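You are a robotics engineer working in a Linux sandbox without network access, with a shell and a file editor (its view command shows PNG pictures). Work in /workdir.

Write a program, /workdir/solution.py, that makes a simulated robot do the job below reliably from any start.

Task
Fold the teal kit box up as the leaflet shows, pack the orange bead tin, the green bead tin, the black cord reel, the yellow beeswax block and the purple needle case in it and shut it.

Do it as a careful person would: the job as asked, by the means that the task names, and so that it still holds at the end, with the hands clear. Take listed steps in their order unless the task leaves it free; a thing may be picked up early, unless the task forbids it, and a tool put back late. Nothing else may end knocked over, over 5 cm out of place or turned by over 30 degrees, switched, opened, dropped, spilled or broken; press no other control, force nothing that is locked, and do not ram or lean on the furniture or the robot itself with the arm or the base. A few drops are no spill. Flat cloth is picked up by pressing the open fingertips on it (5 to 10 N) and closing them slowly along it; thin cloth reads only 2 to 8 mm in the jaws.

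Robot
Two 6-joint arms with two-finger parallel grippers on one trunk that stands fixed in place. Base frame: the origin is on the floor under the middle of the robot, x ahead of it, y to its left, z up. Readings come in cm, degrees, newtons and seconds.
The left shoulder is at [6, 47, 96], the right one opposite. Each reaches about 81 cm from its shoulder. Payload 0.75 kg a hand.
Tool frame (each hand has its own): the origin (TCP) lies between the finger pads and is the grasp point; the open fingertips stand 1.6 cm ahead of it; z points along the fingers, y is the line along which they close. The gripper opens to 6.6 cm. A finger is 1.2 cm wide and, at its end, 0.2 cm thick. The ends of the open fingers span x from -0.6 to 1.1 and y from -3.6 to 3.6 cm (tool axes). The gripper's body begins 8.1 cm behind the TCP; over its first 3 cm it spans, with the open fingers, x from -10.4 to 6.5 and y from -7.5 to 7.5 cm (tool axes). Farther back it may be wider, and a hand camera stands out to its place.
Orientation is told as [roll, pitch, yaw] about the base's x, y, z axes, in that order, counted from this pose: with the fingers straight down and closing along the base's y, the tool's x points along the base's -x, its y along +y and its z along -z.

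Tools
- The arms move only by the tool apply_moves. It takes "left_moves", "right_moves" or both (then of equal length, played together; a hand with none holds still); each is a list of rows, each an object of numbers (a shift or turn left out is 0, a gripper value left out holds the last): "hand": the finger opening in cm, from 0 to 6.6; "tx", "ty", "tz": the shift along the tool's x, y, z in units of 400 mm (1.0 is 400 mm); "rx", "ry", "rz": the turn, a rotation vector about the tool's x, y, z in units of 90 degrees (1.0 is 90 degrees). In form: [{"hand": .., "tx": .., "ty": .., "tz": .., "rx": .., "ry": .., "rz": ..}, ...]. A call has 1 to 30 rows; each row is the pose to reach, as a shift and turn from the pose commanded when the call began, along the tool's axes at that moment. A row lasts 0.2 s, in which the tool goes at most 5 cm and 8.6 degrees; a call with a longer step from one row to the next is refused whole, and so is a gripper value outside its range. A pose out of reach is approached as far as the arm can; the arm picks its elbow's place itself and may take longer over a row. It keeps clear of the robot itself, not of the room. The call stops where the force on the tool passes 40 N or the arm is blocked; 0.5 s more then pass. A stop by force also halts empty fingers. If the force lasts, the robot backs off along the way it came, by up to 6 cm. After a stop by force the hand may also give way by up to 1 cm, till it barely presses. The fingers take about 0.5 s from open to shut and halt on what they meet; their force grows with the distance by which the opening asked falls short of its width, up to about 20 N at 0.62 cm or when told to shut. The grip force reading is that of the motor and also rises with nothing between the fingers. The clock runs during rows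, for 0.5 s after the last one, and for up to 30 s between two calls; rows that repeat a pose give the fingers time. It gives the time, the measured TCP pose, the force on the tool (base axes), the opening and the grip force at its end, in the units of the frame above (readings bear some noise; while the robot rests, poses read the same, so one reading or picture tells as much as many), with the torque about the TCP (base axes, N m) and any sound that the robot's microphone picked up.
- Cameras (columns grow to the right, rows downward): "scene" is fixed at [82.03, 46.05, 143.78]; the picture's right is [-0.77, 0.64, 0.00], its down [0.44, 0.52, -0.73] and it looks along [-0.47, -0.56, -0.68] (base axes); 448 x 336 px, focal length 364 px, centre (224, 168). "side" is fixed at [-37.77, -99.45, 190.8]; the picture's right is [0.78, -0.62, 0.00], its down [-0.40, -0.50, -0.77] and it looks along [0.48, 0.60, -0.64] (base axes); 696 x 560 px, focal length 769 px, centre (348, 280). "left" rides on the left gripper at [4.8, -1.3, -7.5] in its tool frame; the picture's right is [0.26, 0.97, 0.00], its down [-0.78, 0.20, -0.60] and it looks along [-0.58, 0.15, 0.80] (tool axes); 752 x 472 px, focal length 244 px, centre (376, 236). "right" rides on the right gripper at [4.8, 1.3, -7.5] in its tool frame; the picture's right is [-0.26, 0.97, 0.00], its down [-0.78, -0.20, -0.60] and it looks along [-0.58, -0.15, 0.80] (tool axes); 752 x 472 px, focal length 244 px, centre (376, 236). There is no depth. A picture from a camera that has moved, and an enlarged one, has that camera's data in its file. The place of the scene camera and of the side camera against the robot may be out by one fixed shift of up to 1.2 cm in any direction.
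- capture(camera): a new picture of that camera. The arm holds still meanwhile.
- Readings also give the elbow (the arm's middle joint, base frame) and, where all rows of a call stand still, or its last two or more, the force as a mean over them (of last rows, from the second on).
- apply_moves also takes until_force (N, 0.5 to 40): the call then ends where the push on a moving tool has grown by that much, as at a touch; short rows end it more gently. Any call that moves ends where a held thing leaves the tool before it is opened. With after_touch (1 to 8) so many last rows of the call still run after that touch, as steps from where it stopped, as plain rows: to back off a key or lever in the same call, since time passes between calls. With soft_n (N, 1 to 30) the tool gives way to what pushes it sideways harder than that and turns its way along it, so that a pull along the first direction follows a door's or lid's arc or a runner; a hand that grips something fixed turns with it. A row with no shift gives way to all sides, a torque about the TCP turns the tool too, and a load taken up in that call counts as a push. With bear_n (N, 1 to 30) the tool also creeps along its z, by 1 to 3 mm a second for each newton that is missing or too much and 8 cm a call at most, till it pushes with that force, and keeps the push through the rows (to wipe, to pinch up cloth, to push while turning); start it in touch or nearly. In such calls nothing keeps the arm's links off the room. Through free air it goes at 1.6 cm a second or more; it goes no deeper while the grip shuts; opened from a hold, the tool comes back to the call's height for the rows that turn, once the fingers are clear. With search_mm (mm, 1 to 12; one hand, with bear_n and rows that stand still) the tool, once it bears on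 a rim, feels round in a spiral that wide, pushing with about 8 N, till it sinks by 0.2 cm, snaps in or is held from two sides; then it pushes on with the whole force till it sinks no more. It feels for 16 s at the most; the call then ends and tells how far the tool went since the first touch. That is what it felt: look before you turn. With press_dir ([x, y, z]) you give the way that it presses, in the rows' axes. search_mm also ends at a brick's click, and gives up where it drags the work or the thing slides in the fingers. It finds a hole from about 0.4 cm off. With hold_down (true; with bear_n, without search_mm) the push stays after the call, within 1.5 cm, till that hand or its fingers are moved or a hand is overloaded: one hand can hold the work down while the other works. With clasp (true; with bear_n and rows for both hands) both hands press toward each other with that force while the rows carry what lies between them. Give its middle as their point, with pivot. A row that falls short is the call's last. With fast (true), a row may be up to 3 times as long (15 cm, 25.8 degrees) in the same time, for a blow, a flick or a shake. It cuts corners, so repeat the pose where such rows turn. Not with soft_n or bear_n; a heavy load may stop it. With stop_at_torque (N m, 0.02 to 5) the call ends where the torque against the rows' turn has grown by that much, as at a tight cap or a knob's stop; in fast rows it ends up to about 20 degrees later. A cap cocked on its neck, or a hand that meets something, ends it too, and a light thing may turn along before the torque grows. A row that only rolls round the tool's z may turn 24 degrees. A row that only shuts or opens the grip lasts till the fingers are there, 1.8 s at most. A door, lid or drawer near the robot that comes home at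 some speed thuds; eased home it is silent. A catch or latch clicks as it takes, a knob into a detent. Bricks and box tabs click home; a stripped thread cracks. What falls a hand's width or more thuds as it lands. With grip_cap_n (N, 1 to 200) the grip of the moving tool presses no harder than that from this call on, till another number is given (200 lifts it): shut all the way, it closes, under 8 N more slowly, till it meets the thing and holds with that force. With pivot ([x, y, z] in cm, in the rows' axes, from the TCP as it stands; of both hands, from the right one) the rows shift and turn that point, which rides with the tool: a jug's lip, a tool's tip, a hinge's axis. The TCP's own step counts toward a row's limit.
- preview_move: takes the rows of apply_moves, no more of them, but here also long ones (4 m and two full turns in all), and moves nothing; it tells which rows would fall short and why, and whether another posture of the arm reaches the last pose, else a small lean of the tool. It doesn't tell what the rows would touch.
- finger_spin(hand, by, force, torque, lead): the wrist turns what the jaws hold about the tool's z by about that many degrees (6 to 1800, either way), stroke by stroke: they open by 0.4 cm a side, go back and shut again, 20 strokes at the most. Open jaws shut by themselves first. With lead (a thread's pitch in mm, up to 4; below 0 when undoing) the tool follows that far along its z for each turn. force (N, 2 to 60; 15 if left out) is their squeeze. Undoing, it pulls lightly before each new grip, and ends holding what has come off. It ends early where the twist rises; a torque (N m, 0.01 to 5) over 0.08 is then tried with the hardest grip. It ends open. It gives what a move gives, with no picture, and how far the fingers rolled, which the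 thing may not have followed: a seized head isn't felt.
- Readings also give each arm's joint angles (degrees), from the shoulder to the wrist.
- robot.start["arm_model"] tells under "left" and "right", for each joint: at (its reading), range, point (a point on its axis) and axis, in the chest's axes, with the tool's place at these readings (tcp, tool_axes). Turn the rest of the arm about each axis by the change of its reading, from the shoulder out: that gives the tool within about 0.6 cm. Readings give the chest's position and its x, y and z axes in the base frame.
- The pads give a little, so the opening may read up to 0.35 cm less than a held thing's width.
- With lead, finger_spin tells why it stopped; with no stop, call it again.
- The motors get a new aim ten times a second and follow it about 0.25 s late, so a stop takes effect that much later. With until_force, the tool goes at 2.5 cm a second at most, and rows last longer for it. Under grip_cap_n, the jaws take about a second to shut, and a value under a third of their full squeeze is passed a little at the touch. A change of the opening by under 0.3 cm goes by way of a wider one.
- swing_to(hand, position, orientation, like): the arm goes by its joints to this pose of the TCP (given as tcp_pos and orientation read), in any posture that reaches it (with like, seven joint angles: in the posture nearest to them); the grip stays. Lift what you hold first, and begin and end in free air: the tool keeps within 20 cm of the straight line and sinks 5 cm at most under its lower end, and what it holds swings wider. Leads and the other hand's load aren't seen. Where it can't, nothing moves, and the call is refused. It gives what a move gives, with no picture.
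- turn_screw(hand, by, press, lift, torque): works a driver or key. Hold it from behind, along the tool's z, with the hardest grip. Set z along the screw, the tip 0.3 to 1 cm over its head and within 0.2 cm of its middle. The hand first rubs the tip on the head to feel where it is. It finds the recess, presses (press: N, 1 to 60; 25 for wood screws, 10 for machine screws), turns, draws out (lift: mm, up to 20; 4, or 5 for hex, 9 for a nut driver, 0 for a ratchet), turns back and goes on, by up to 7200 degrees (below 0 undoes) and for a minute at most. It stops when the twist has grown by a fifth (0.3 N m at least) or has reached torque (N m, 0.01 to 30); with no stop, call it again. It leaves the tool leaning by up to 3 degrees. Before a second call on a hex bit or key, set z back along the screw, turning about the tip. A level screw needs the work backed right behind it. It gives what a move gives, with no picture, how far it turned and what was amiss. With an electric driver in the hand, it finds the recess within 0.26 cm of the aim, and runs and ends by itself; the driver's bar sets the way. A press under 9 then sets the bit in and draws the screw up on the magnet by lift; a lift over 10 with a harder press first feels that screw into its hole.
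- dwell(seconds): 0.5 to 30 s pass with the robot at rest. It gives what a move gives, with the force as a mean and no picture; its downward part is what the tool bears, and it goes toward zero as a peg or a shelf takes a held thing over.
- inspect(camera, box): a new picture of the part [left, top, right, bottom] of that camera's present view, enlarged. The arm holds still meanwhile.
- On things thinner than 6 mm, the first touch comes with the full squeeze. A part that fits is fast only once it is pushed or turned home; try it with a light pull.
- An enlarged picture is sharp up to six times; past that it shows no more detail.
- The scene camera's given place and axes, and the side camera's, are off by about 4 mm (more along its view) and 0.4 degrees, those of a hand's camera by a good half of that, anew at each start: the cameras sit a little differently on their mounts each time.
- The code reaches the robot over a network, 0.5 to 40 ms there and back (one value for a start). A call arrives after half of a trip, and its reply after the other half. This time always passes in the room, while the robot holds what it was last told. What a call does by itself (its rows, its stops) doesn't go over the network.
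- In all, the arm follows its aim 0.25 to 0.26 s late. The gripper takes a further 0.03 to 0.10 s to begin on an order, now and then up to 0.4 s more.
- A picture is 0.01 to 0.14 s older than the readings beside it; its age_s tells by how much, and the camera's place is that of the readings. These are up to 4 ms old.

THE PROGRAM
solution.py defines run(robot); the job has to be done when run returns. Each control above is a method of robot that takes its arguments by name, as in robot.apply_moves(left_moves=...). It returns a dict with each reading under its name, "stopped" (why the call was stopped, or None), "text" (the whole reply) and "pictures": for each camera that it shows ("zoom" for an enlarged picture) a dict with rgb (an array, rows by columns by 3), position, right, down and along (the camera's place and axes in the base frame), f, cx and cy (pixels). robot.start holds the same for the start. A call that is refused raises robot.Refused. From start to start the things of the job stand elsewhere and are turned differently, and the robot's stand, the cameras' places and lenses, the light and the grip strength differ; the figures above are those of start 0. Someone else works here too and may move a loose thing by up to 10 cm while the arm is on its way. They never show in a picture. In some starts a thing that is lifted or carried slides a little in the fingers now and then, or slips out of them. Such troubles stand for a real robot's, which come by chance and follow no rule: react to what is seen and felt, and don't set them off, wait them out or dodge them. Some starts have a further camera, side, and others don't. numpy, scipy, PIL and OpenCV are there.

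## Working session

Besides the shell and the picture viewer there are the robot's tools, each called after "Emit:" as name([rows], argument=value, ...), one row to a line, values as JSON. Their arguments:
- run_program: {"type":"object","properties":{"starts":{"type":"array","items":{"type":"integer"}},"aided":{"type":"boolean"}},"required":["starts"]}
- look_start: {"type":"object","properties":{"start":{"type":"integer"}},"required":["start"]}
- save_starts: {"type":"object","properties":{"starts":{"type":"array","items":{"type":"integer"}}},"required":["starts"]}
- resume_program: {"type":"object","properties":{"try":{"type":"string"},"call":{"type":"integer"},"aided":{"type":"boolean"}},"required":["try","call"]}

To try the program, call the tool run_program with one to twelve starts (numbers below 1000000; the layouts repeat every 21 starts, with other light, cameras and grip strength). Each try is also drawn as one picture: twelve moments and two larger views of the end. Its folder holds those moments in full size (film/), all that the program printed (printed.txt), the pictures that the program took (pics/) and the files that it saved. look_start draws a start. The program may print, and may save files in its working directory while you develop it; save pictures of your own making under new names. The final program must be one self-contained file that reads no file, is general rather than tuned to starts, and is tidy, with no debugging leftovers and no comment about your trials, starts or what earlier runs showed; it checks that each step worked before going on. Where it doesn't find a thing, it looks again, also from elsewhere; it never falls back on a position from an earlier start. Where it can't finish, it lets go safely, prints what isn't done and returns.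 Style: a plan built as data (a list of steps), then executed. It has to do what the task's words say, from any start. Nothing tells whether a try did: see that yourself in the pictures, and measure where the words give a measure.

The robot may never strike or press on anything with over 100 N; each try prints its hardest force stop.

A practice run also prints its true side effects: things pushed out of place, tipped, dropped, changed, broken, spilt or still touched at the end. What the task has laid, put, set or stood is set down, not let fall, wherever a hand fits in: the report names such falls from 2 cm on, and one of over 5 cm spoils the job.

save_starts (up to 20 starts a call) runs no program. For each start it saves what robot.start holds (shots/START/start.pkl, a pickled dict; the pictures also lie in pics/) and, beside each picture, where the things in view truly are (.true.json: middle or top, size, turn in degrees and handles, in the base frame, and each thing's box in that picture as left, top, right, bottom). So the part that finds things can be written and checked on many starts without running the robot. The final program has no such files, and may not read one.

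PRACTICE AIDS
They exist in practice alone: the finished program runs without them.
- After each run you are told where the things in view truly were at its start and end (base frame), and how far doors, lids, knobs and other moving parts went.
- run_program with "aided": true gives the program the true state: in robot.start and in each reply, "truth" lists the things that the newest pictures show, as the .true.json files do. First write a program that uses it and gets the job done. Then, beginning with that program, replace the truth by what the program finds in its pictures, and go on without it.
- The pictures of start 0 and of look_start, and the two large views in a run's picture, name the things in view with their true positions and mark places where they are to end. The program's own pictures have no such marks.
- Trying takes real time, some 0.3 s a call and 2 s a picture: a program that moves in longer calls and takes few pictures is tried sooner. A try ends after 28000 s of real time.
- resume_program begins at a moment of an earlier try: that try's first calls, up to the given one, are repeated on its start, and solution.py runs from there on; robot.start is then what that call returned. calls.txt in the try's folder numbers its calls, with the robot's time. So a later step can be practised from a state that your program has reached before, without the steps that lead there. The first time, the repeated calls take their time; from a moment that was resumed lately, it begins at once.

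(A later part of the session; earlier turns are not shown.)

```bash
cd /workdir && ls . src dev && wc -l src/* && cat src/a_core.py
```

```text
.:
__pycache__
dev
mk.sh
pics
runs
shots
solution.py
src
start0

dev:
e1.py
e10.py
e11.py
e12.py
e13.py
e14.py
e15.py
e16.py
e17.py
e18.py
e19.py
e2.py
e20.py
e21.py
e22.py
e23.py
e24.py
e25.py
e26.py
e27.py
e28.py
e29.py
e3.py
e30.py
e31.py
e32.py
e33.py
e34.py
e35.py
e36.py
e37.py
e38.py
e39.py
e4.py
e40.py
e41.py
e42.py
e43.py
e44.py
e45.py
e46.py
e47.py
e48.py
e49.py
e5.py
e50.py
e51.py
e52.py
e6.py
e7.py
e8.py
e9.py
feas.py
feas2.py
fit1.py
fit2.py
fit3.py
fit4.py
fit5.py
fit6.py
grid.py
kin.py
lib0.py
lidlog.py
maps.py
mont.py
mot0.py
mot1.py
p2.py
prim.py
rect.py
show.py
t1.py
t2.py
tv.py
x1.py

src:
a_core.py
b_box.py
c_room.py
  312 src/a_core.py
  324 src/b_box.py
   86 src/c_room.py
  722 total
"""Folds a flat mailer box, packs five things in it and shuts it.

The left hand folds; the right hand steadies the box and fetches far things. A model of the
box (its place and the angle of every crease) is fitted to the hand cameras' pictures after
each step, and a step is repeated until the model shows that it is done.
Lengths are in cm, angles in degrees (joint angles in radians), forces in newtons.
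"""
import re
from typing import NamedTuple

import cv2
import numpy as np
from scipy import ndimage, sparse
from scipy.sparse import csgraph
from scipy.spatial.transform import Rotation

# ---------------------------------------------------------------- geometry

TABLE = 74.0
CARD = 0.28
X, Y, UP = np.eye(3)
ZERO = np.zeros(3)
norm = np.linalg.norm


class Trouble(Exception):
    """A step can't be carried out as things stand."""


def sin(angle):
    return np.sin(np.radians(angle))


def cos(angle):
    return np.cos(np.radians(angle))


def heading(angle):
    return np.array([cos(angle), sin(angle)])


def bearing(vector):
    return np.degrees(np.arctan2(vector[1], vector[0]))


def wrap(angle, half=180.0):
    return (angle + half) % (2 * half) - half


def turn(vector):
    """Rotation matrices of rotation vectors in degrees."""
    return Rotation.from_rotvec(np.radians(vector)).as_matrix()


def turn_between(first, second):
    """The rotation vector, in the first frame's axes, that leads to the second."""
    return np.degrees(Rotation.from_matrix(first.T @ second).as_rotvec())


def aim_tool(along, closing):
    """Tool axes with the fingers along one direction, closing along another."""
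    z = along / norm(along)
    y = closing - z * (closing @ z)
    y = y / norm(y)
    return np.column_stack([np.cross(y, z), y, z])


def place_frame(place):
    """Origin and axes of a frame that lies on the table at (x, y, yaw)."""
    return np.array([place[0], place[1], TABLE]), turn(UP * place[2])


# ---------------------------------------------------------------- the arms

SHOULDER = {'left': np.array([6.0, 47, 96]), 'right': np.array([6.0, -47, 96])}
UPPER_ARM = np.array([5.955, 0, 30])
FOREARM = 30.0
HAND = 19.97
FLANGE = np.array([[0, 0, 1.0], [0, 1, 0], [-1, 0, 0]])
FINGERS_DOWN = np.diag([-1.0, 1, -1])
JOINT_LOW = np.radians([-172, -101, 5, -172, 12, -172])
JOINT_HIGH = np.radians([172, 68, 175, 172, 124, 172])
JOINT_STIFFNESS = np.array([80, 160, 240, 60, 200, 10.0])
JOINT_FRICTION = np.radians([0.27, 0.79, 0.44, 0.13, 0.1, 0.32])
JOINT_SAG = np.radians([0, 0.17, 0.18, 1.1, 0.3, 0])
TIP = 1.69
TIPS = UP * TIP
WIDE = 6.6


def forward(side, q):
    """TCP, tool axes, and a point and the direction of each joint's axis."""
    frames = [np.eye(3)]
    for axis, angle in zip((UP, Y, Y, X, Y, X), np.degrees(q) - [0, 0, 90, 0, 0, 0]):
        frames.append(frames[-1] @ turn(axis * angle))
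    shoulder = SHOULDER[side]
    elbow = shoulder + frames[2] @ UPPER_ARM
    wrist = elbow + frames[3][:, 0] * FOREARM
    axes = np.array([frame[:, i] for frame, i in zip(frames, (2, 1, 1, 0, 1, 0))])
    points = np.array([shoulder, shoulder, elbow, wrist, wrist, wrist])
    return wrist + frames[6][:, 0] * HAND, frames[6] @ FLANGE, points, axes


def inverse(side, tcp, rot):
    """Joint angles and the wrist's distance from the shoulder, for one pose or many."""
    w = tcp - rot[..., 2] * HAND - SHOULDER[side]
    upper, slant = norm(UPPER_ARM), np.arctan2(UPPER_ARM[0], UPPER_ARM[2])
    stretch = norm(w, axis=-1)
    d = np.clip(stretch, 5, upper + FOREARM - 0.01)
    waist = np.arctan2(w[..., 1], w[..., 0])
    lift = (np.arctan2(norm(w[..., :2], axis=-1), w[..., 2]) - slant
            - np.arccos((upper ** 2 + d ** 2 - FOREARM ** 2) / (2 * upper * d)))
    elbow = np.pi + slant - np.arccos((upper ** 2 + FOREARM ** 2 - d ** 2) / (2 * upper * FOREARM))
    forearm = Rotation.from_euler('ZY', np.stack([waist, lift + elbow - np.pi / 2], -1)).as_matrix()
    m = np.swapaxes(forearm, -1, -2) @ rot @ FLANGE.T
    return np.stack([waist, lift, elbow, np.arctan2(m[..., 1, 0], -m[..., 2, 0]),
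                     np.arccos(np.clip(m[..., 0, 0], -1, 1)),
                     np.arctan2(m[..., 0, 1], m[..., 0, 2])], -1), stretch


class Way(NamedTuple):
    """A waypoint: the point `tip` of the tool is at `point` and pushes with `force`."""
    point: np.ndarray
    rot: np.ndarray
    tip: np.ndarray = TIPS
    grip: float = None
    force: np.ndarray = ZERO

    @property
    def tcp(self):
        return self.point - self.rot @ self.tip

    def shifted(self, by):
        return self._replace(point=self.point + by)

    def pushing(self, force):
        return self._replace(force=force)

    def opened(self, grip):
        return self._replace(grip=grip)


def between(first, last, step, angle):
    """Evenly spaced waypoints that lead from one to another."""
    start = first.tcp + first.rot @ last.tip
    spin = turn_between(first.rot, last.rot)
    count = int(np.ceil(max(norm(last.point - start) / step, norm(spin) / angle,
                            norm(last.force - first.force) / 6, 0.5)))
    return [Way(start + (last.point - start) * t, first.rot @ turn(spin * t), last.tip, last.grip,
                first.force + (last.force - first.force) * t)
            for t in np.arange(1, count + 1) / count]


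class Arm:
    """One arm, driven in true coordinates: zero errors, sag, friction and give are allowed for."""

    def __init__(self, robot, side):
        self.robot, self.side, self.reply = robot, side, robot.start
        self.signs = np.array([-1, 1, 1, -1, 1, -1]) if side == 'left' else np.ones(6)
        self.errors = np.zeros(12)  # six joint zeros, then the camera's shift and turn
        self.heard = []
        tcp, rot = self.read_pose()
        picture = robot.start['pictures'][side]
        self.mount = rot.T @ (picture['position'] - tcp), rot.T @ camera_axes(picture)
        self.take_stock()

    def read_pose(self):
        angles = self.reply[self.side + '_orientation']
        rot = Rotation.from_euler('xyz', angles, degrees=True).as_matrix() @ FINGERS_DOWN
        return np.array(self.reply[self.side + '_tcp_pos']), rot

    @property
    def joints(self):
        return inverse(self.side, *self.read_pose())[0] + self.errors[:6]

    @property
    def width(self):
        return self.reply[self.side + '_gripper_width']

    @property
    def squeeze(self):
        return self.reply[self.side + '_gripper_force']

    def where(self, tip=TIPS):
        """The waypoint at which the tool really is."""
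        tcp, rot = forward(self.side, self.joints)[:2]
        return Way(tcp + rot @ tip, rot, tip)

    def take_stock(self):
        """Starts anew from the measured pose, as the robot does after a stop."""
        self.way, self.goal, self.sent = self.where(), self.joints, Way(*self.read_pose(), ZERO)
        self.sliding, self.trim = np.zeros(6), np.zeros(6)

    def command(self, way, follow=True):
        """The pose to order so that the tool comes to rest at this waypoint."""
        q = inverse(self.side, way.tcp, way.rot)[0] + self.trim
        _, rot, points, axes = forward(self.side, q)
        torque = np.sum(axes * np.cross(way.point - points, way.force), 1) / 100
        if follow:
            self.sliding = np.clip(self.sliding + wrap(np.degrees(q - self.goal)) / 0.15, -1, 1)
            if norm(way.force) > 1:
                self.sliding[1:3] = np.clip(torque[1:3] / 0.6, -1, 1)
        self.goal = q
        masses = ((0.8, (points[1] + points[2]) / 2, 2), (0.7, 0.45 * points[2] + 0.55 * points[3], 3),
                  (0.75, points[3] + rot @ [-1, 0, 7], 6))
        weight = sum(mass * np.sum(axes * np.cross(centre - points, -UP), 1) * (np.arange(6) < carriers)
                     for mass, centre, carriers in masses) * 0.0981
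        order = (q - self.errors[:6] + JOINT_FRICTION * self.sliding - JOINT_SAG * weight
                 + torque / JOINT_STIFFNESS)
        return Way(*forward(self.side, order)[:2], ZERO, way.grip)

    def call(self, name, **arguments):
        self.reply = getattr(self.robot, name)(**arguments)
        self.heard.append(self.reply.get('heard', ''))
        return self.reply['stopped']

    def swing(self, way):
        """Goes by the joints to a waypoint in free air."""
        self.goal, self.trim = self.joints, np.zeros(6)
        order = self.command(way)
        angles = Rotation.from_matrix(order.rot @ FINGERS_DOWN).as_euler('xyz', degrees=True)
        like = np.degrees(np.insert(self.goal * self.signs, 2, 0))
        try:
            stopped = self.call('swing_to', hand=self.side, position=order.point.tolist(),
                                orientation=angles.tolist(), like=like.tolist())
        except self.robot.Refused as refusal:
            self.take_stock()
            raise Trouble(f'the {self.side} arm finds no way: {refusal}')
        self.way, self.sent = way, order
        if stopped:
            self.take_stock()
            raise Trouble(stopped)

    def send(self, orders, **options):
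        """Plays ordered poses as rows; a stop because the jaws lost touch is no mishap."""
        steps, last = [], self.sent
        for order in orders:
            steps += between(last, order, 4.7, 8.2)
            last = order
        while steps:
            rows, batch, steps = [], steps[:30], steps[30:]
            for order in batch:
                shift = self.sent.rot.T @ (order.point - self.sent.point) / 40
                spin = turn_between(self.sent.rot, order.rot) / 90
                rows.append(dict(zip(('tx', 'ty', 'tz', 'rx', 'ry', 'rz'), map(float, (*shift, *spin)))))
                if order.grip is not None:
                    rows[-1]['hand'] = float(np.clip(order.grip, 0, WIDE))
            if 'bear_n' in options:
                options.update(press_dir=(self.sent.rot.T @ -UP).tolist(), hold_down=True)
            stopped = self.call('apply_moves', **{self.side + '_moves': rows}, **options)
            self.sent = batch[-1]
            if stopped:
                row = re.search(r'row (\d+)', stopped)
                if not (row and 'held thing' in stopped):
                    self.take_stock()
                    raise Trouble(stopped)
                self.sent, rest = Way(*self.read_pose(), ZERO), batch[int(row[1]):] + steps
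                steps = between(self.sent, rest[0], 4.7, 8.2) + rest[1:] if rest else []

    def spread(self, ways, step, angle):
        path = []
        for way in ways:
            path += between(path[-1] if path else self.way, way, step, angle)
        return path

    def move(self, *ways, hold=0, step=2.5, angle=6, **options):
        """Follows waypoints in straight lines and stays for `hold` more rows."""
        path = self.spread(ways, step, angle)
        orders = [self.command(way) for way in path]
        self.way = path[-1]
        self.send(orders + orders[-1:] * hold, **options)

    def bear(self, *ways, press, pull=ZERO, hold=0, **options):
        """Follows waypoints while the robot keeps the tool pressed down with a set force."""
        before, force = self.way.force, pull - UP * press
        path = self.spread([way.pushing(before) for way in ways], 3, 6)
        path += path[-1:] * hold
        orders = []
        for i, way in enumerate(path):
            level = self.command(way, False)
            order = self.command(way.pushing(before + (force - before) * min(1, (i + 1) / min(3, len(path)))), False)
            orders.append(order.shifted(UP * (level.point - order.point + (level.rot - order.rot) @ way.tip)[2]))
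        self.way = path[-1].pushing(force)
        self.send(orders, bear_n=press, **options)
        self.sent = self.command(self.way)

    def settle(self, *ways, within=0.1, tries=3, **options):
        """Moves to a waypoint, then corrects what the readings show to be left over."""
        self.move(*ways, hold=1, **options)
        way = self.way
        for _ in range(tries):
            if norm(way.point - self.where(way.tip).point) < within:
                break
            left_over = inverse(self.side, way.tcp, way.rot)[0] - self.joints
            self.trim = np.clip(self.trim + 0.8 * left_over, -0.05, 0.05)
            self.move(way, hold=1)

    def rise(self, height):
        """Opens the hand and lifts the fingertips to this height over the table."""
        way = self.way.pushing(ZERO)
        lift = TABLE + height - min(way.point[2], self.where().point[2])
        if lift > 0:
            self.move(way.shifted(UP * min(lift, 2.5)).opened(None), way.shifted(UP * lift).opened(WIDE), step=4)

    def wait(self, seconds):
        self.call('dwell', seconds=seconds)


def camera_axes(picture):
    axes = np.column_stack([picture['right'], picture['down'], picture['along']])
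    return Rotation.from_matrix(axes).as_matrix()
```

```bash
cd /workdir && cat src/b_box.py src/c_room.py
```

```text
# ---------------------------------------------------------------- the box model

def rectangle(half, near, far):
    return [(-half, near), (half, near), (half, far), (-half, far)]


def blank_panels():
    """name: (parent, a point of the crease, the direction away from it, outlines) in the flat blank."""
    tabs = [[(s * 3.05, -15.5), (s * 3.25, -15.8), (s * 6.45, -15.8), (s * 6.6, -15.5)] for s in (1, -1)]
    panels = {
        'base': (None, (0, 0), (0, 1), [rectangle(8.65, -6.4, 6.4)]),
        'front wall': ('base', (0, -6.4), (0, -1), [rectangle(8.8, -10.7, -6.4)]),
        'wall top': ('front wall', (0, -10.7), (0, -1), [rectangle(8.43, -11.35, -10.7)]),
        'inner wall': ('wall top', (0, -11.35), (0, -1),
                       [[(-8.15, -15.5), (8.15, -15.5), (8.42, -11.35), (-8.42, -11.35)]] + tabs),
        'back wall': ('base', (0, 6.4), (0, 1), [rectangle(8.75, 6.4, 10.75)]),
        'lid': ('back wall', (0, 10.75), (0, 1), [rectangle(8.2, 10.75, 22.55)]),
        'flap': ('lid', (0, 22.55), (0, 1), [[(-7.8, 22.55), (7.8, 22.55), (6.6, 26.15), (-6.6, 26.15)]]),
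    }
    for name, s in (('left', -1), ('right', 1)):
        for part, parent, point, away, outline in (
                ('side', 'base', (8.65, 0), (1, 0), [(8.65, -6.1), (13, -6.1), (13, 6.15), (8.65, 6.15)]),
                ('front ear', name + ' side', (10.8, -6.1), (0, -1),
                 [(8.95, -6.1), (8.95, -11.65), (11.85, -11.65), (12.85, -9.7), (12.85, -6.1)]),
                ('back ear', name + ' side', (10.8, 6.15), (0, 1),
                 [(8.95, 6.15), (8.95, 11.2), (11.8, 11.2), (12.85, 9.25), (12.85, 6.15)]),
                ('wing', 'lid', (8.2, 18), (1, 0),
                 [(8.2, 11.45), (9.4, 11.9), (10.3, 12.95), (11.75, 15.35), (11.75, 20.65), (8.2, 21.95)])):
            mirror = np.array([s, 1])
            panels[f'{name} {part}'] = (parent, mirror * point, mirror * away, [mirror * outline])
    return panels


PANELS = blank_panels()
NAMES = list(PANELS)
SLOT = {name: i + 2 for i, name in enumerate(NAMES) if i}  # a state is x, y, yaw and the creases' angles
STATE = len(NAMES) + 2


def blank_shapes():
    """Points along the card's edges, points on its faces, and the planes that bound each piece."""
    edges, faces, planes, owners = [], [], [], []
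    for i, (_, _, _, outlines) in enumerate(PANELS.values()):
        for outline in outlines:
            corners = np.array(outline, float)
            bounds = [(0, 0, 1, CARD), (0, 0, -1, 0)]
            for a, b in zip(corners, np.roll(corners, -1, 0)):
                length = norm(b - a)
                along = (b - a) / length
                out = np.array([along[1], -along[0]])
                out *= np.sign(out @ (a - corners.mean(0)))
                bounds.append((*out, 0, out @ a))
                if length > 1:
                    edges += [(i, *(a + along * t), z, *along, 0) for z in (0, CARD)
                              for t in np.linspace(0.3, length - 0.3, int(length / 0.55))]
            grid = np.mgrid[-12.6:13:1.4, -15.1:26:1.4].reshape(2, -1).T
            inside = np.all([grid @ bound[:2] < bound[3] for bound in bounds[2:]], 0)
            faces += [(i, *point, CARD / 2) for point in grid[inside]]
            planes.append(bounds + bounds[-1:] * (8 - len(bounds)))
            owners.append(i)
    return np.array(edges), np.array(faces), np.array(planes), np.array(owners)


def carried_by():
    """Entry [i, j] tells whether panel i turns with crease j."""
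    table = np.eye(len(NAMES), dtype=bool)
    for i, name in enumerate(NAMES[1:], 1):
        table[i] |= table[NAMES.index(PANELS[name][0])]
    return table


EDGES, FACES, PLANES, PLANE_PANEL = blank_shapes()
EDGE_PANEL = EDGES[:, 0].astype(int)
CARRIED = carried_by()


class Box:
    """The box in one state: where each panel, crease and edge lies."""

    def __init__(self, state):
        self.state = np.array(state, float)
        self.origin, self.axes = place_frame(self.state)
        rots, shifts, pivots, hinges = [self.axes], [self.origin], [self.origin], [UP]
        for name in NAMES[1:]:
            parent, point, away, _ = PANELS[name]
            rot, shift = rots[NAMES.index(parent)], shifts[NAMES.index(parent)]
            point = np.array([*point, CARD / 2])
            pivots.append(shift + rot @ point)
            hinges.append(rot @ [away[1], -away[0], 0])
            rots.append(turn(hinges[-1] * self[name]) @ rot)
            shifts.append(pivots[-1] - rots[-1] @ point)
        self.rots, self.shifts, self.pivots, self.hinges = map(np.array, (rots, shifts, pivots, hinges))

    def __getitem__(self, name):
        return self.state[SLOT[name]]

    def folded(self, angles):
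        state = self.state.copy()
        for name, angle in angles.items():
            state[SLOT[name]] = angle
        return Box(state)

    def moved(self, place):
        return Box([*place, *self.state[3:]])

    def at(self, x, y, z=0.0):
        return self.origin + self.axes @ [x, y, z]

    def points(self, table):
        panel = table[:, 0].astype(int)
        return np.einsum('nij,nj->ni', self.rots[panel], table[:, 1:4]) + self.shifts[panel]

    def shows_face(self, eye, rays):
        """Which rays meet a teal face first, rather than a brown edge or nothing."""
        normals = np.einsum('pij,pkj->kpi', self.rots[PLANE_PANEL], PLANES[..., :3])
        depth = PLANES[..., 3].T + np.sum(normals * (self.shifts[PLANE_PANEL] - eye), 2)
        slope = normals.astype(np.float32) @ rays.T.astype(np.float32) + np.float32(1e-9)
        reach = depth.astype(np.float32)[..., None] / slope
        entries = np.where(slope < 0, reach, np.float32(0))
        entry, leave = entries.max(0), np.where(slope > 0, reach, np.float32(1e6)).min(0)
        hit = np.where((entry < leave) & (entry > 0), entry, np.inf)
        return np.where(entries[:2].max(0) == entry, hit, np.inf).min(0) < np.minimum(hit.min(0) + 1e-4, 1e5)


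# ---------------------------------------------------------------- seeing the box

FINGER_OUTLINES = (np.array([(-9, 128), (90, 148), (303, 151), (304, 190), (186, 414), (120, 480), (-9, 480)]),
                   np.array([(456, 192), (615, 273), (760, 297), (760, 480), (495, 480), (481, 440), (439, 215)]))
HAND_LENS = 244.0, np.array([376.0, 236.0])
CAMERA_WOBBLE = np.array([0.03] * 3 + [0.0015] * 3)
ARM_DOUBT = np.array([0.04, 0.03, 0.03, 0.07, 0.07, 0.07, 0.2, 0.2, 0.25, 0.005, 0.005, 0.005])


def finger_outlines(side):
    """The open fingers' outlines in a hand camera, as slopes of the rays."""
    return [(outline - HAND_LENS[1]) / HAND_LENS[0] * [1 if side == 'left' else -1, 1] for outline in FINGER_OUTLINES]


class View:
    """A picture, and the camera's pose as far as the arm's errors are known."""

    def __init__(self, picture, arm=None):
        self.arm, self.f, self.centre = arm, picture['f'], np.array([picture['cx'], picture['cy']]) - 0.5
        self.rgb = cv2.GaussianBlur(picture['rgb'].astype(np.float32), (0, 0), 0.8)
        self.teal = self.rgb[..., 1:].mean(2) - self.rgb[..., 0]
        self.clear = np.ones(self.teal.shape, np.float32)
        self.eye, self.axes, self.wobble = np.array(picture['position']), camera_axes(picture), np.zeros(6)
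        if arm:
            cv2.fillPoly(self.clear, [np.int32(o * self.f + self.centre) for o in finger_outlines(arm.side)], 0)
            rot = self.axes @ arm.mount[1].T
            self.joints = inverse(arm.side, self.eye - rot @ arm.mount[0], rot)[0]
            self.pose_camera()
        is_teal = self.teal > 0.22 * self.rgb[..., 1] + 2
        self.card = np.where(is_teal, 1, np.where(self.rgb.max(2) < 60, 0, -1)).astype(np.float32) * self.clear

    def pose_camera(self):
        arm = self.arm
        tcp, self.tool, self.pivots, self.hinges = forward(arm.side, self.joints + arm.errors[:6])
        self.eye = tcp + self.tool @ (arm.mount[0] + arm.errors[6:9] + self.wobble[:3])
        self.axes = self.tool @ turn(np.degrees(arm.errors[9:] + self.wobble[3:])) @ arm.mount[1]

    def project(self, points):
        local = (points - self.eye) @ self.axes
        depth = np.maximum(local[..., 2], 0.1)
        return self.centre + self.f * local[..., :2] / depth[..., None], depth

    def rays(self, pixels):
        return np.concatenate([(pixels - self.centre) / self.f, np.ones_like(pixels[..., :1])], -1) @ self.axes.T

    @staticmethod
    def sample(image, pixels):
        return cv2.remap(image, np.clip(pixels, -9, 9999).astype(np.float32), None, cv2.INTER_LINEAR)

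    def match(self, box, radius, chosen=slice(None)):
        """Looks for the card's visible edges within a distance of where the model has them."""
        index = np.arange(len(EDGES))[chosen]
        points = box.points(EDGES[index])
        pixels, depth = self.project(points)
        along = self.project(points + 0.1 * np.einsum('nij,nj->ni', box.rots[EDGE_PANEL[index]], EDGES[index, 4:]))[0] - pixels
        length = norm(along, axis=1) + 1e-9
        across = along[:, ::-1] * [1, -1] / length[:, None]
        keep = (depth > 4) & (length * depth > 0.035 * self.f) & (self.sample(self.clear, pixels[None])[0] > 0.99)
        index, pixels, depth, across = index[keep], pixels[keep], depth[keep], across[keep]
        faces = box.shows_face(self.eye, self.rays(np.concatenate([pixels - 0.7 * across, pixels + 0.7 * across])))
        sign = faces[:len(index)].astype(int) - faces[len(index):]
        index, pixels, depth, across = (a[sign != 0] for a in (index, pixels, depth, across * sign[:, None]))
        if not len(index):
            return Matches(self, index, pixels, across, np.zeros(0, bool))
        span = max(2.0, radius * self.f / np.median(depth))
        steps = np.arange(-np.ceil(span) - 2, np.ceil(span) + 2.1, 0.5)
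        line = pixels[:, None] + across[:, None] * steps[:, None]
        teal, clear = self.sample(self.teal, line), self.sample(self.clear, line) > 0.99
        drop = teal[:, :-4] - teal[:, 4:]
        inner = np.pad(teal, ((0, 0), (2, 2)), 'edge')
        inner, outer = inner[:, :-8], inner[:, 8:]
        real = (inner > 8) & (inner - outer > 0.6 * (inner + 12)) & clear[:, :-4] & clear[:, 4:]
        peak = real[:, 1:-1] & (drop[:, 1:-1] >= drop[:, :-2]) & (drop[:, 1:-1] > drop[:, 2:])
        best = np.where(peak, abs(steps[3:-3]), np.inf).argmin(1)
        rows = np.arange(len(index))
        before, top, after = (drop[rows, best + k] for k in range(3))
        offset = steps[3:-3][best] + 0.25 * (before - after) / np.minimum(before - 2 * top + after, -1e-6)
        return Matches(self, index, pixels + across * offset[:, None], across, peak[rows, best])


class Matches(NamedTuple):
    """Edge points that a view should show, where they were seen, and which were found at all."""
    view: View
    index: np.ndarray
    pixels: np.ndarray
    across: np.ndarray
    found: np.ndarray

    def misfit(self, box):
        """Distances of the found edges from the model's, and their slopes by state and by arm error."""
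        view, index, across = self.view, self.index[self.found], self.across[self.found]
        points = box.points(EDGES[index])
        pixels, depth = view.project(points)
        error = np.sum((pixels - self.pixels[self.found]) * across, 1) * depth / view.f
        normal = np.column_stack([across, -np.sum(across * (pixels - view.centre), 1) / view.f]) @ view.axes.T

        def by_turn(pivots, hinges):
            return np.cross(points, normal) @ hinges.T - normal @ np.cross(hinges, pivots).T

        by_state = np.radians(by_turn(box.pivots, box.hinges)) * CARRIED[EDGE_PANEL[index]]
        by_arm = [by_turn(view.pivots, view.hinges), normal @ view.tool, by_turn(view.eye[None], view.tool.T)]
        return error, np.column_stack([normal[:, :2], by_state]), -np.column_stack(by_arm)


def adjust(box, matches, prior, doubt, scale, wobble=CAMERA_WOBBLE, arms=(), rounds=3):
    """Robust least squares over the box's state, each view's wobble and, if given, the arms' errors."""
    first_view = STATE + 12 * len(arms)
    sigma = np.concatenate([doubt, *[ARM_DOUBT] * len(arms), *[wobble] * len(matches)])
    for _ in range(rounds):
        now = np.concatenate([box.state - prior, *[arm.errors for arm in arms], *[m.view.wobble for m in matches]])
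        information, pull = np.diag(sigma ** -2.0), now / sigma ** 2
        for k, match in enumerate(matches):
            error, by_state, by_arm = match.misfit(box)
            slopes = np.zeros((len(error), len(sigma)))
            slopes[:, :STATE], slopes[:, first_view + 6 * k:first_view + 6 * k + 6] = by_state, by_arm[:, 6:]
            if match.view.arm in arms:
                first = STATE + 12 * arms.index(match.view.arm)
                slopes[:, first:first + 12] = by_arm
            weighted = slopes.T / (1 + (error / scale) ** 2) / max(0.12, scale) ** 2
            information += weighted @ slopes
            pull += weighted @ error
        change = -np.linalg.solve(information, pull)
        box = Box(box.state + change[:STATE])
        for k, arm in enumerate(arms):
            arm.errors = arm.errors + change[STATE + 12 * k:STATE + 12 * k + 12]
        for k, match in enumerate(matches):
            match.view.wobble = match.view.wobble + change[first_view + 6 * k:first_view + 6 * k + 6]
            match.view.pose_camera()
    return box, np.sqrt(np.diag(np.linalg.inv(information)))[:STATE]


def refine(box, views, prior, doubt, radii=(1.6, 0.8, 0.4, 0.2), **options):
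    """Draws the model onto the edges in the pictures, from coarse to fine."""
    for radius in radii:
        box, spread = adjust(box, [view.match(box, radius) for view in views], prior, doubt, radius / 3, **options)
    return box, spread


def agreement(box, views, radius=0.13, chosen=slice(None)):
    """For each panel, how many edge points are found, and how many should be."""
    matches = [view.match(box, radius, chosen) for view in views]
    panels = np.concatenate([EDGE_PANEL[m.index] for m in matches])
    found = np.concatenate([m.found for m in matches])
    return np.bincount(panels, found, len(NAMES)), np.bincount(panels, None, len(NAMES))


def merit(box, views, radius=0.13, chosen=slice(None)):
    found, due = agreement(box, views, radius, chosen)
    return found.sum() - 0.4 * due.sum()


def search(box, views, span, yaw_span=180, count=3):
    """Places near the box's where its shape best covers the teal in the pictures."""
    shape = box.moved((0, 0, 0)).points(FACES)

    def scan(points, middle, reach, step, yaws):
        shifts = np.mgrid[-reach:reach + 0.1:step, -reach:reach + 0.1:step, 0:1].reshape(3, -1).T + [*middle, 0]
        results = []
        for yaw in yaws:
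            spots = points @ turn(UP * yaw).T + shifts[:, None]
            cover = sum(view.sample(view.card, view.project(spots)[0]).sum(1) for view in views)
            results.append((cover.max(), *shifts[cover.argmax(), :2], wrap(yaw)))
        return sorted(results, reverse=True)

    rough = []
    for _, *place in scan(shape[::3], box.state[:2], span, 2.0, box.state[2] + np.arange(-yaw_span, yaw_span + 1, 10.0)):
        if len(rough) < count and all(abs(wrap(place[2] - other[2])) > 25 for other in rough):
            rough.append(place)
    return [box.moved(scan(shape, place[:2], 2.1, 0.7, place[2] + np.arange(-9, 10, 3.0))[0][1:]) for place in rough]


def guess_creases(box, views, names, doubt):
    """Tries other angles for some creases and keeps the state that fits best."""
    chosen = CARRIED[EDGE_PANEL][:, [NAMES.index(name) for name in names]].any(1) & (np.arange(len(EDGES)) % 2 == 0)
    ticks = np.arange(0, 111, (5, 11, 18)[min(len(names), 3) - 1])
    trials = [box.folded(dict(zip(names, angles)))
              for angles in np.stack(np.meshgrid(*[ticks] * len(names)), -1).reshape(-1, len(names))]
    trials.sort(key=lambda trial: -merit(trial, views, 0.15 + 0.15 * len(names), chosen))
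    fits = [refine(trial, views, trial.state, doubt, (0.6, 0.3, 0.2))[0] for trial in trials[:len(names) + 1]]
    return max([box] + fits, key=lambda fit: merit(fit, views))


def fit_box(box, views, doubt):
    """The state that fits the pictures, its spread, and the share of due edges that were found."""
    prior = box.state
    fits = [refine(box, views, prior, doubt, radii)[0] for radii in ((1.6, 0.8, 0.4, 0.2), (0.5, 0.3, 0.2))]
    box = max(fits, key=lambda fit: merit(fit, views))
    groups = [['left side'], ['right side'], ['front wall', 'wall top', 'inner wall'], ['back wall', 'lid']]
    groups += [[name] for name in NAMES if name.endswith(('ear', 'wing', 'flap'))]
    for group in groups:
        found, due = agreement(box, views)
        names = [name for name in group if doubt[SLOT[name]] > 5]
        panels = [NAMES.index(name) for name in group]
        if names and any(found[i] < 0.6 * due[i] + 1 for i in panels if NAMES[i] != 'wall top'):
            box = guess_creases(box, views, names, doubt)
    box, spread = refine(box, views, box.state, doubt, (0.2,))
    found, due = agreement(box, views)
    return box, spread, found.sum() / max(due.sum(), 60)


# ---------------------------------------------------------------- the room

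def block(xs, ys, zs):
    return [(x, y, z) for x in xs for y in ys for z in zs]


HAND_BODY = np.array(block((-2.7, 1.9), (-7.6, 0, 7.6), (-7.1, -9.9)) + block((4, 6.6), (-3.3, 3.3), (-6.8,))
                     + block((-11.9, -8), (-2.7, 2.7), (-9.2, -13.6)) + block((-4.3, 2.5), (-3, 3), (-16, -23)))
PLATFORM_EDGE, PLATFORM_TOP = 20.3, 83.3
MAP_CORNER, MAP_CELL, MAP_SHAPE = np.array([10.0, -40.0]), 0.25, (300, 440)


class Room:
    """What stands in the way of the hands and of the box."""

    def __init__(self):
        self.far_edge = 64.0
        self.to_clutter = np.full(MAP_SHAPE, 50.0)

    @staticmethod
    def lookup(image, points):
        cells = ((points[..., :2] - MAP_CORNER) / MAP_CELL + 0.5).astype(int)
        return image[np.clip(cells[..., 0], 0, MAP_SHAPE[0] - 1), np.clip(cells[..., 1], 0, MAP_SHAPE[1] - 1)]

    def leeway(self, side, tcp, rot):
        """How much room (about in cm) the arm has to spare in these poses, and its joint angles."""
        q, stretch = inverse(side, tcp, rot)
        body = tcp[..., None, :] + HAND_BODY @ np.swapaxes(rot, -1, -2)
        x, height = body[..., 0], body[..., 2] - TABLE
        room = np.minimum.reduce([np.maximum(x - PLATFORM_EDGE, body[..., 2] - PLATFORM_TOP),
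                                  self.far_edge + 0.3 * height - x,
                                  np.maximum(self.lookup(self.to_clutter, body), height - 9)]).min(-1)
        joints = np.degrees(np.minimum(q - JOINT_LOW, JOINT_HIGH - q)).min(-1) / 5
        return np.minimum.reduce([room, joints, 58.8 - stretch, stretch - 25]), q

    def path_leeway(self, side, ways, origin=ZERO, axes=np.eye(3)):
        """The least leeway along waypoints that are given in a frame, or in each of many frames."""
        tcp = origin[..., None, :] + np.array([way.tcp for way in ways]) @ np.swapaxes(axes, -1, -2)
        room, q = self.leeway(side, tcp, axes[..., None, :, :] @ np.array([way.rot for way in ways]))
        wraps = abs(np.diff(q, axis=-2)).max((-1, -2), initial=0) > 2.6
        return np.where(wraps, -20, room.min(-1))


# ---------------------------------------------------------------- looking

BEST_PIXEL = np.array([376.0, 120.0])


def clear_of_fingers(side, local):
    """Which points, given in a hand camera's axes, that camera can see."""
    clear = np.zeros((472, 752), np.uint8)
    clear[8:-8, 8:-8] = 1
    cv2.fillPoly(clear, [np.int32(o * HAND_LENS[0] + HAND_LENS[1]) for o in finger_outlines(side)], 0)
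    pixels = HAND_LENS[1] + HAND_LENS[0] * local[..., :2] / np.maximum(local[..., 2:], 0.1)
    pixels = np.clip(pixels, 0, [751, 471]).astype(int)
    return clear[pixels[..., 1], pixels[..., 0]] > 0


class Lookouts:
    """Poses from which a hand's camera is aimed at one of some spots, with room to spare."""

    def __init__(self, arm, room, spots, distances, slants, lowest=12):
        self.side = arm.side
        ray = arm.mount[1] @ [*(BEST_PIXEL - HAND_LENS[1]) / HAND_LENS[0], 1]
        upright = aim_tool(-UP, Y) @ aim_tool(ray, Y).T
        tilts = turn([slant * np.array([*heading(way), 0]) for slant in slants for way in range(0, 360, 45 if slant else 360)])
        rots = (tilts[:, None] @ turn(np.arange(0, 360, 30)[:, None] * UP) @ upright).reshape(-1, 3, 3)
        sights = rots @ ray / norm(ray)
        eyes = np.concatenate([spot - distance * sights for spot in spots for distance in distances])
        rots, sights = (np.concatenate([a] * len(spots) * len(distances)) for a in (rots, sights))
        tcps = eyes - rots @ arm.mount[0]
        spare, joints = room.leeway(arm.side, tcps, rots)
        good = (spare > 2) & (tcps[:, 2] > TABLE + lowest + 3.3 * abs(rots[:, 2, 1]))
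        if not good.any():
            raise Trouble(f'the {arm.side} hand has no place to look from')
        self.eyes, self.rots, self.sights, self.tcps, self.joints = (a[good] for a in (eyes, rots, sights, tcps, joints))
        self.axes = self.rots @ arm.mount[1]

    def sees(self, points):
        """The share of the points that each pose has in view."""
        return clear_of_fingers(self.side, (points - self.eyes[:, None]) @ self.axes).mean(1)

    def way(self, i):
        return Way(self.tcps[i], self.rots[i], ZERO)
```

```bash
cd /workdir && cat dev/x1.py dev/tv.py mk.sh
```

```text
import time,pickle
PARK={'left':Way(np.array([28.,48,108]),FINGERS_DOWN,ZERO),'right':Way(np.array([30.,-46,108]),FINGERS_DOWN,ZERO)}
def run(robot):
    t0=time.time(); c0=time.process_time(); room=Room(); arms=[Arm(robot,s) for s in SHOULDER]; L,R=arms
    def shoot(arm): return View(robot.capture(camera=arm.side)['pictures'][arm.side],arm)
    flat=np.array([20,20,30]+[.01]*14); loose=np.array([2,2,2,.06,.06,.06])
    def locate(box,views,span,yaw):
        fits=[]
        for b in search(box,views,span,yaw):
            b,_=refine(b,views,b.state,flat,(2.5,1.6,.8,.4,.2,.15),wobble=loose); fo,du=agreement(b,views)
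            fits.append((fo.sum()-.4*du.sum(),fo.sum()/max(du.sum(),60),b,[v.match(b,.15) for v in views]))
            for v in views: v.wobble=np.zeros(6); v.pose_camera()
        return max(fits,key=lambda f:f[0])[1:]
    lo=Lookouts(L,room,[np.array([43,16,TABLE])],(48,),(0,15,25)); area=np.mgrid[22:65:4,-10:50:4,74:75].reshape(3,-1).T
    s=lo.sees(area)-.1*abs(lo.joints-L.joints).max(1); L.swing(lo.way(s.argmax())); v=shoot(L); sv=View(robot.capture(camera='scene')['pictures']['scene'])
    box=search(Box([42,18,0]+[0]*14),[v,sv],20); q,box,ms=max((locate(b,[v],4,0) for b in box),key=lambda r:r[0])
    print('first',box.state[:3].round(1),round(q,2))
    for arm,count,dist,sl in((L,7,(22,30),(0,20,35)),(R,7,(24,32,42),(0,20,35,50))):
        lo=Lookouts(arm,room,[box.at(x,y) for x,y in((0,5),(-9,-6),(9,-6),(-8,17),(8,17))],dist,sl); pts=box.points(EDGES[::12])
        worth=lo.sees(pts)*25/norm(lo.eyes-pts.mean(0),axis=1); worth/=worth.max(); ch=[]
        W=np.array([2,2,2,1.3,1.6,.6]); new=np.ones(len(worth))*2
        for k in range(count):
            i=(worth*new).argmax(); ch.append(i); new=np.minimum(new,norm((lo.joints-lo.joints[i])*W,axis=1))
        ch.sort(key=lambda i:lo.joints[i,5]*(1 if arm.joints[5]<0 else -1)); out=[]
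        for i in ch:
            arm.swing(lo.way(i)); v=shoot(arm); q,b,m=locate(box,[v],8,10); out.append('%.2f'%q)
            if q>.6: ms+=m
            d=np.degrees(arm.joints-arm.goal); out[-1]+=str(d.round(2).tolist())+str(arm.sliding.round().astype(int).tolist()) if 0 else ''
            LOG.append((arm.side,arm.goal,arm.joints,arm.sliding))
        print(arm.side,*out,arm.reply['time'])
        if arm is L: L.swing(PARK['left'])
    for sc in (3,1,.3,.08): box,_=adjust(box,ms,box.state,flat,sc,arms=arms)
    for a in arms: print(np.degrees(a.errors[:6]).round(2),a.errors[6:9].round(2))
    W=np.array([m.view.wobble for m in ms]); print(box.state[:3].round(2),W[:,:3].std().round(3),np.degrees(W[:,3:].std()).round(3))
    for spot in ((36,-8),(52,-8)):
        lo=Lookouts(R,room,[np.array([*spot,TABLE])],(32,),(0,15,25)); area=np.mgrid[-10:11:4,-18:19:4,0:1].reshape(3,-1).T+[*spot,TABLE]
        s=lo.sees(area)-.05*abs(lo.joints-R.joints).max(1); R.swing(lo.way(s.argmax())); shoot(R)
    pickle.dump(([a.errors for a in arms],box.state,LOG),open('cal.pkl','wb'))
    print(time.strftime('%H:%M:%S',time.gmtime(t0)),'real',round(time.time()-t0),'cpu',round(time.process_time()-c0))
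LOG=[]
import sys,glob,json,pickle,time
exec(open('/workdir/src/a_core.py').read()); exec(open('/workdir/src/b_box.py').read())
np.set_printoptions(precision=1,suppress=True,linewidth=200)
def load(f):
    c={k:np.array(v) for k,v in json.load(open(f[:-4]+'.json')).items()}; c['rgb']=cv2.imread(f)[:,:,::-1].copy(); c['f']=float(c['f']); return c
class Rob: pass
def mkarm(n,side):
    r=Rob(); r.start=pickle.load(open(f'/workdir/shots/{n}/start.pkl','rb')); return Arm(r,side)
def tstate(T,st):
    st=st.copy()
    for t in T:
        n=t['name'].replace('teal kit box ','').replace('lid wing','wing').replace('lid flap','flap')
        if n in SLOT: st[SLOT[n]]=t['now']
        if n=='teal kit box': st[:3]=*t['centre'][:2],t['yaw']
    return st
def draw(v,box,rad=.13):
    im=np.ascontiguousarray(v.rgb[:,:,::-1].clip(0,255).astype(np.uint8)); m=v.match(box,rad); uv=v.project(box.points(EDGES[m.index]))[0]
    for u,ok in zip(uv,m.found): cv2.circle(im,tuple(np.int32(u*16).tolist()),16,(255,255,0) if ok else (0,0,255),-1,cv2.LINE_AA,4)
    return im
#!/bin/bash
cd /workdir; cat dev/lib0.py dev/kin.py dev/mot0.py dev/mot1.py dev/prim.py dev/p2.py "$@" > solution.py; python3 -m py_compile solution.py; date
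```

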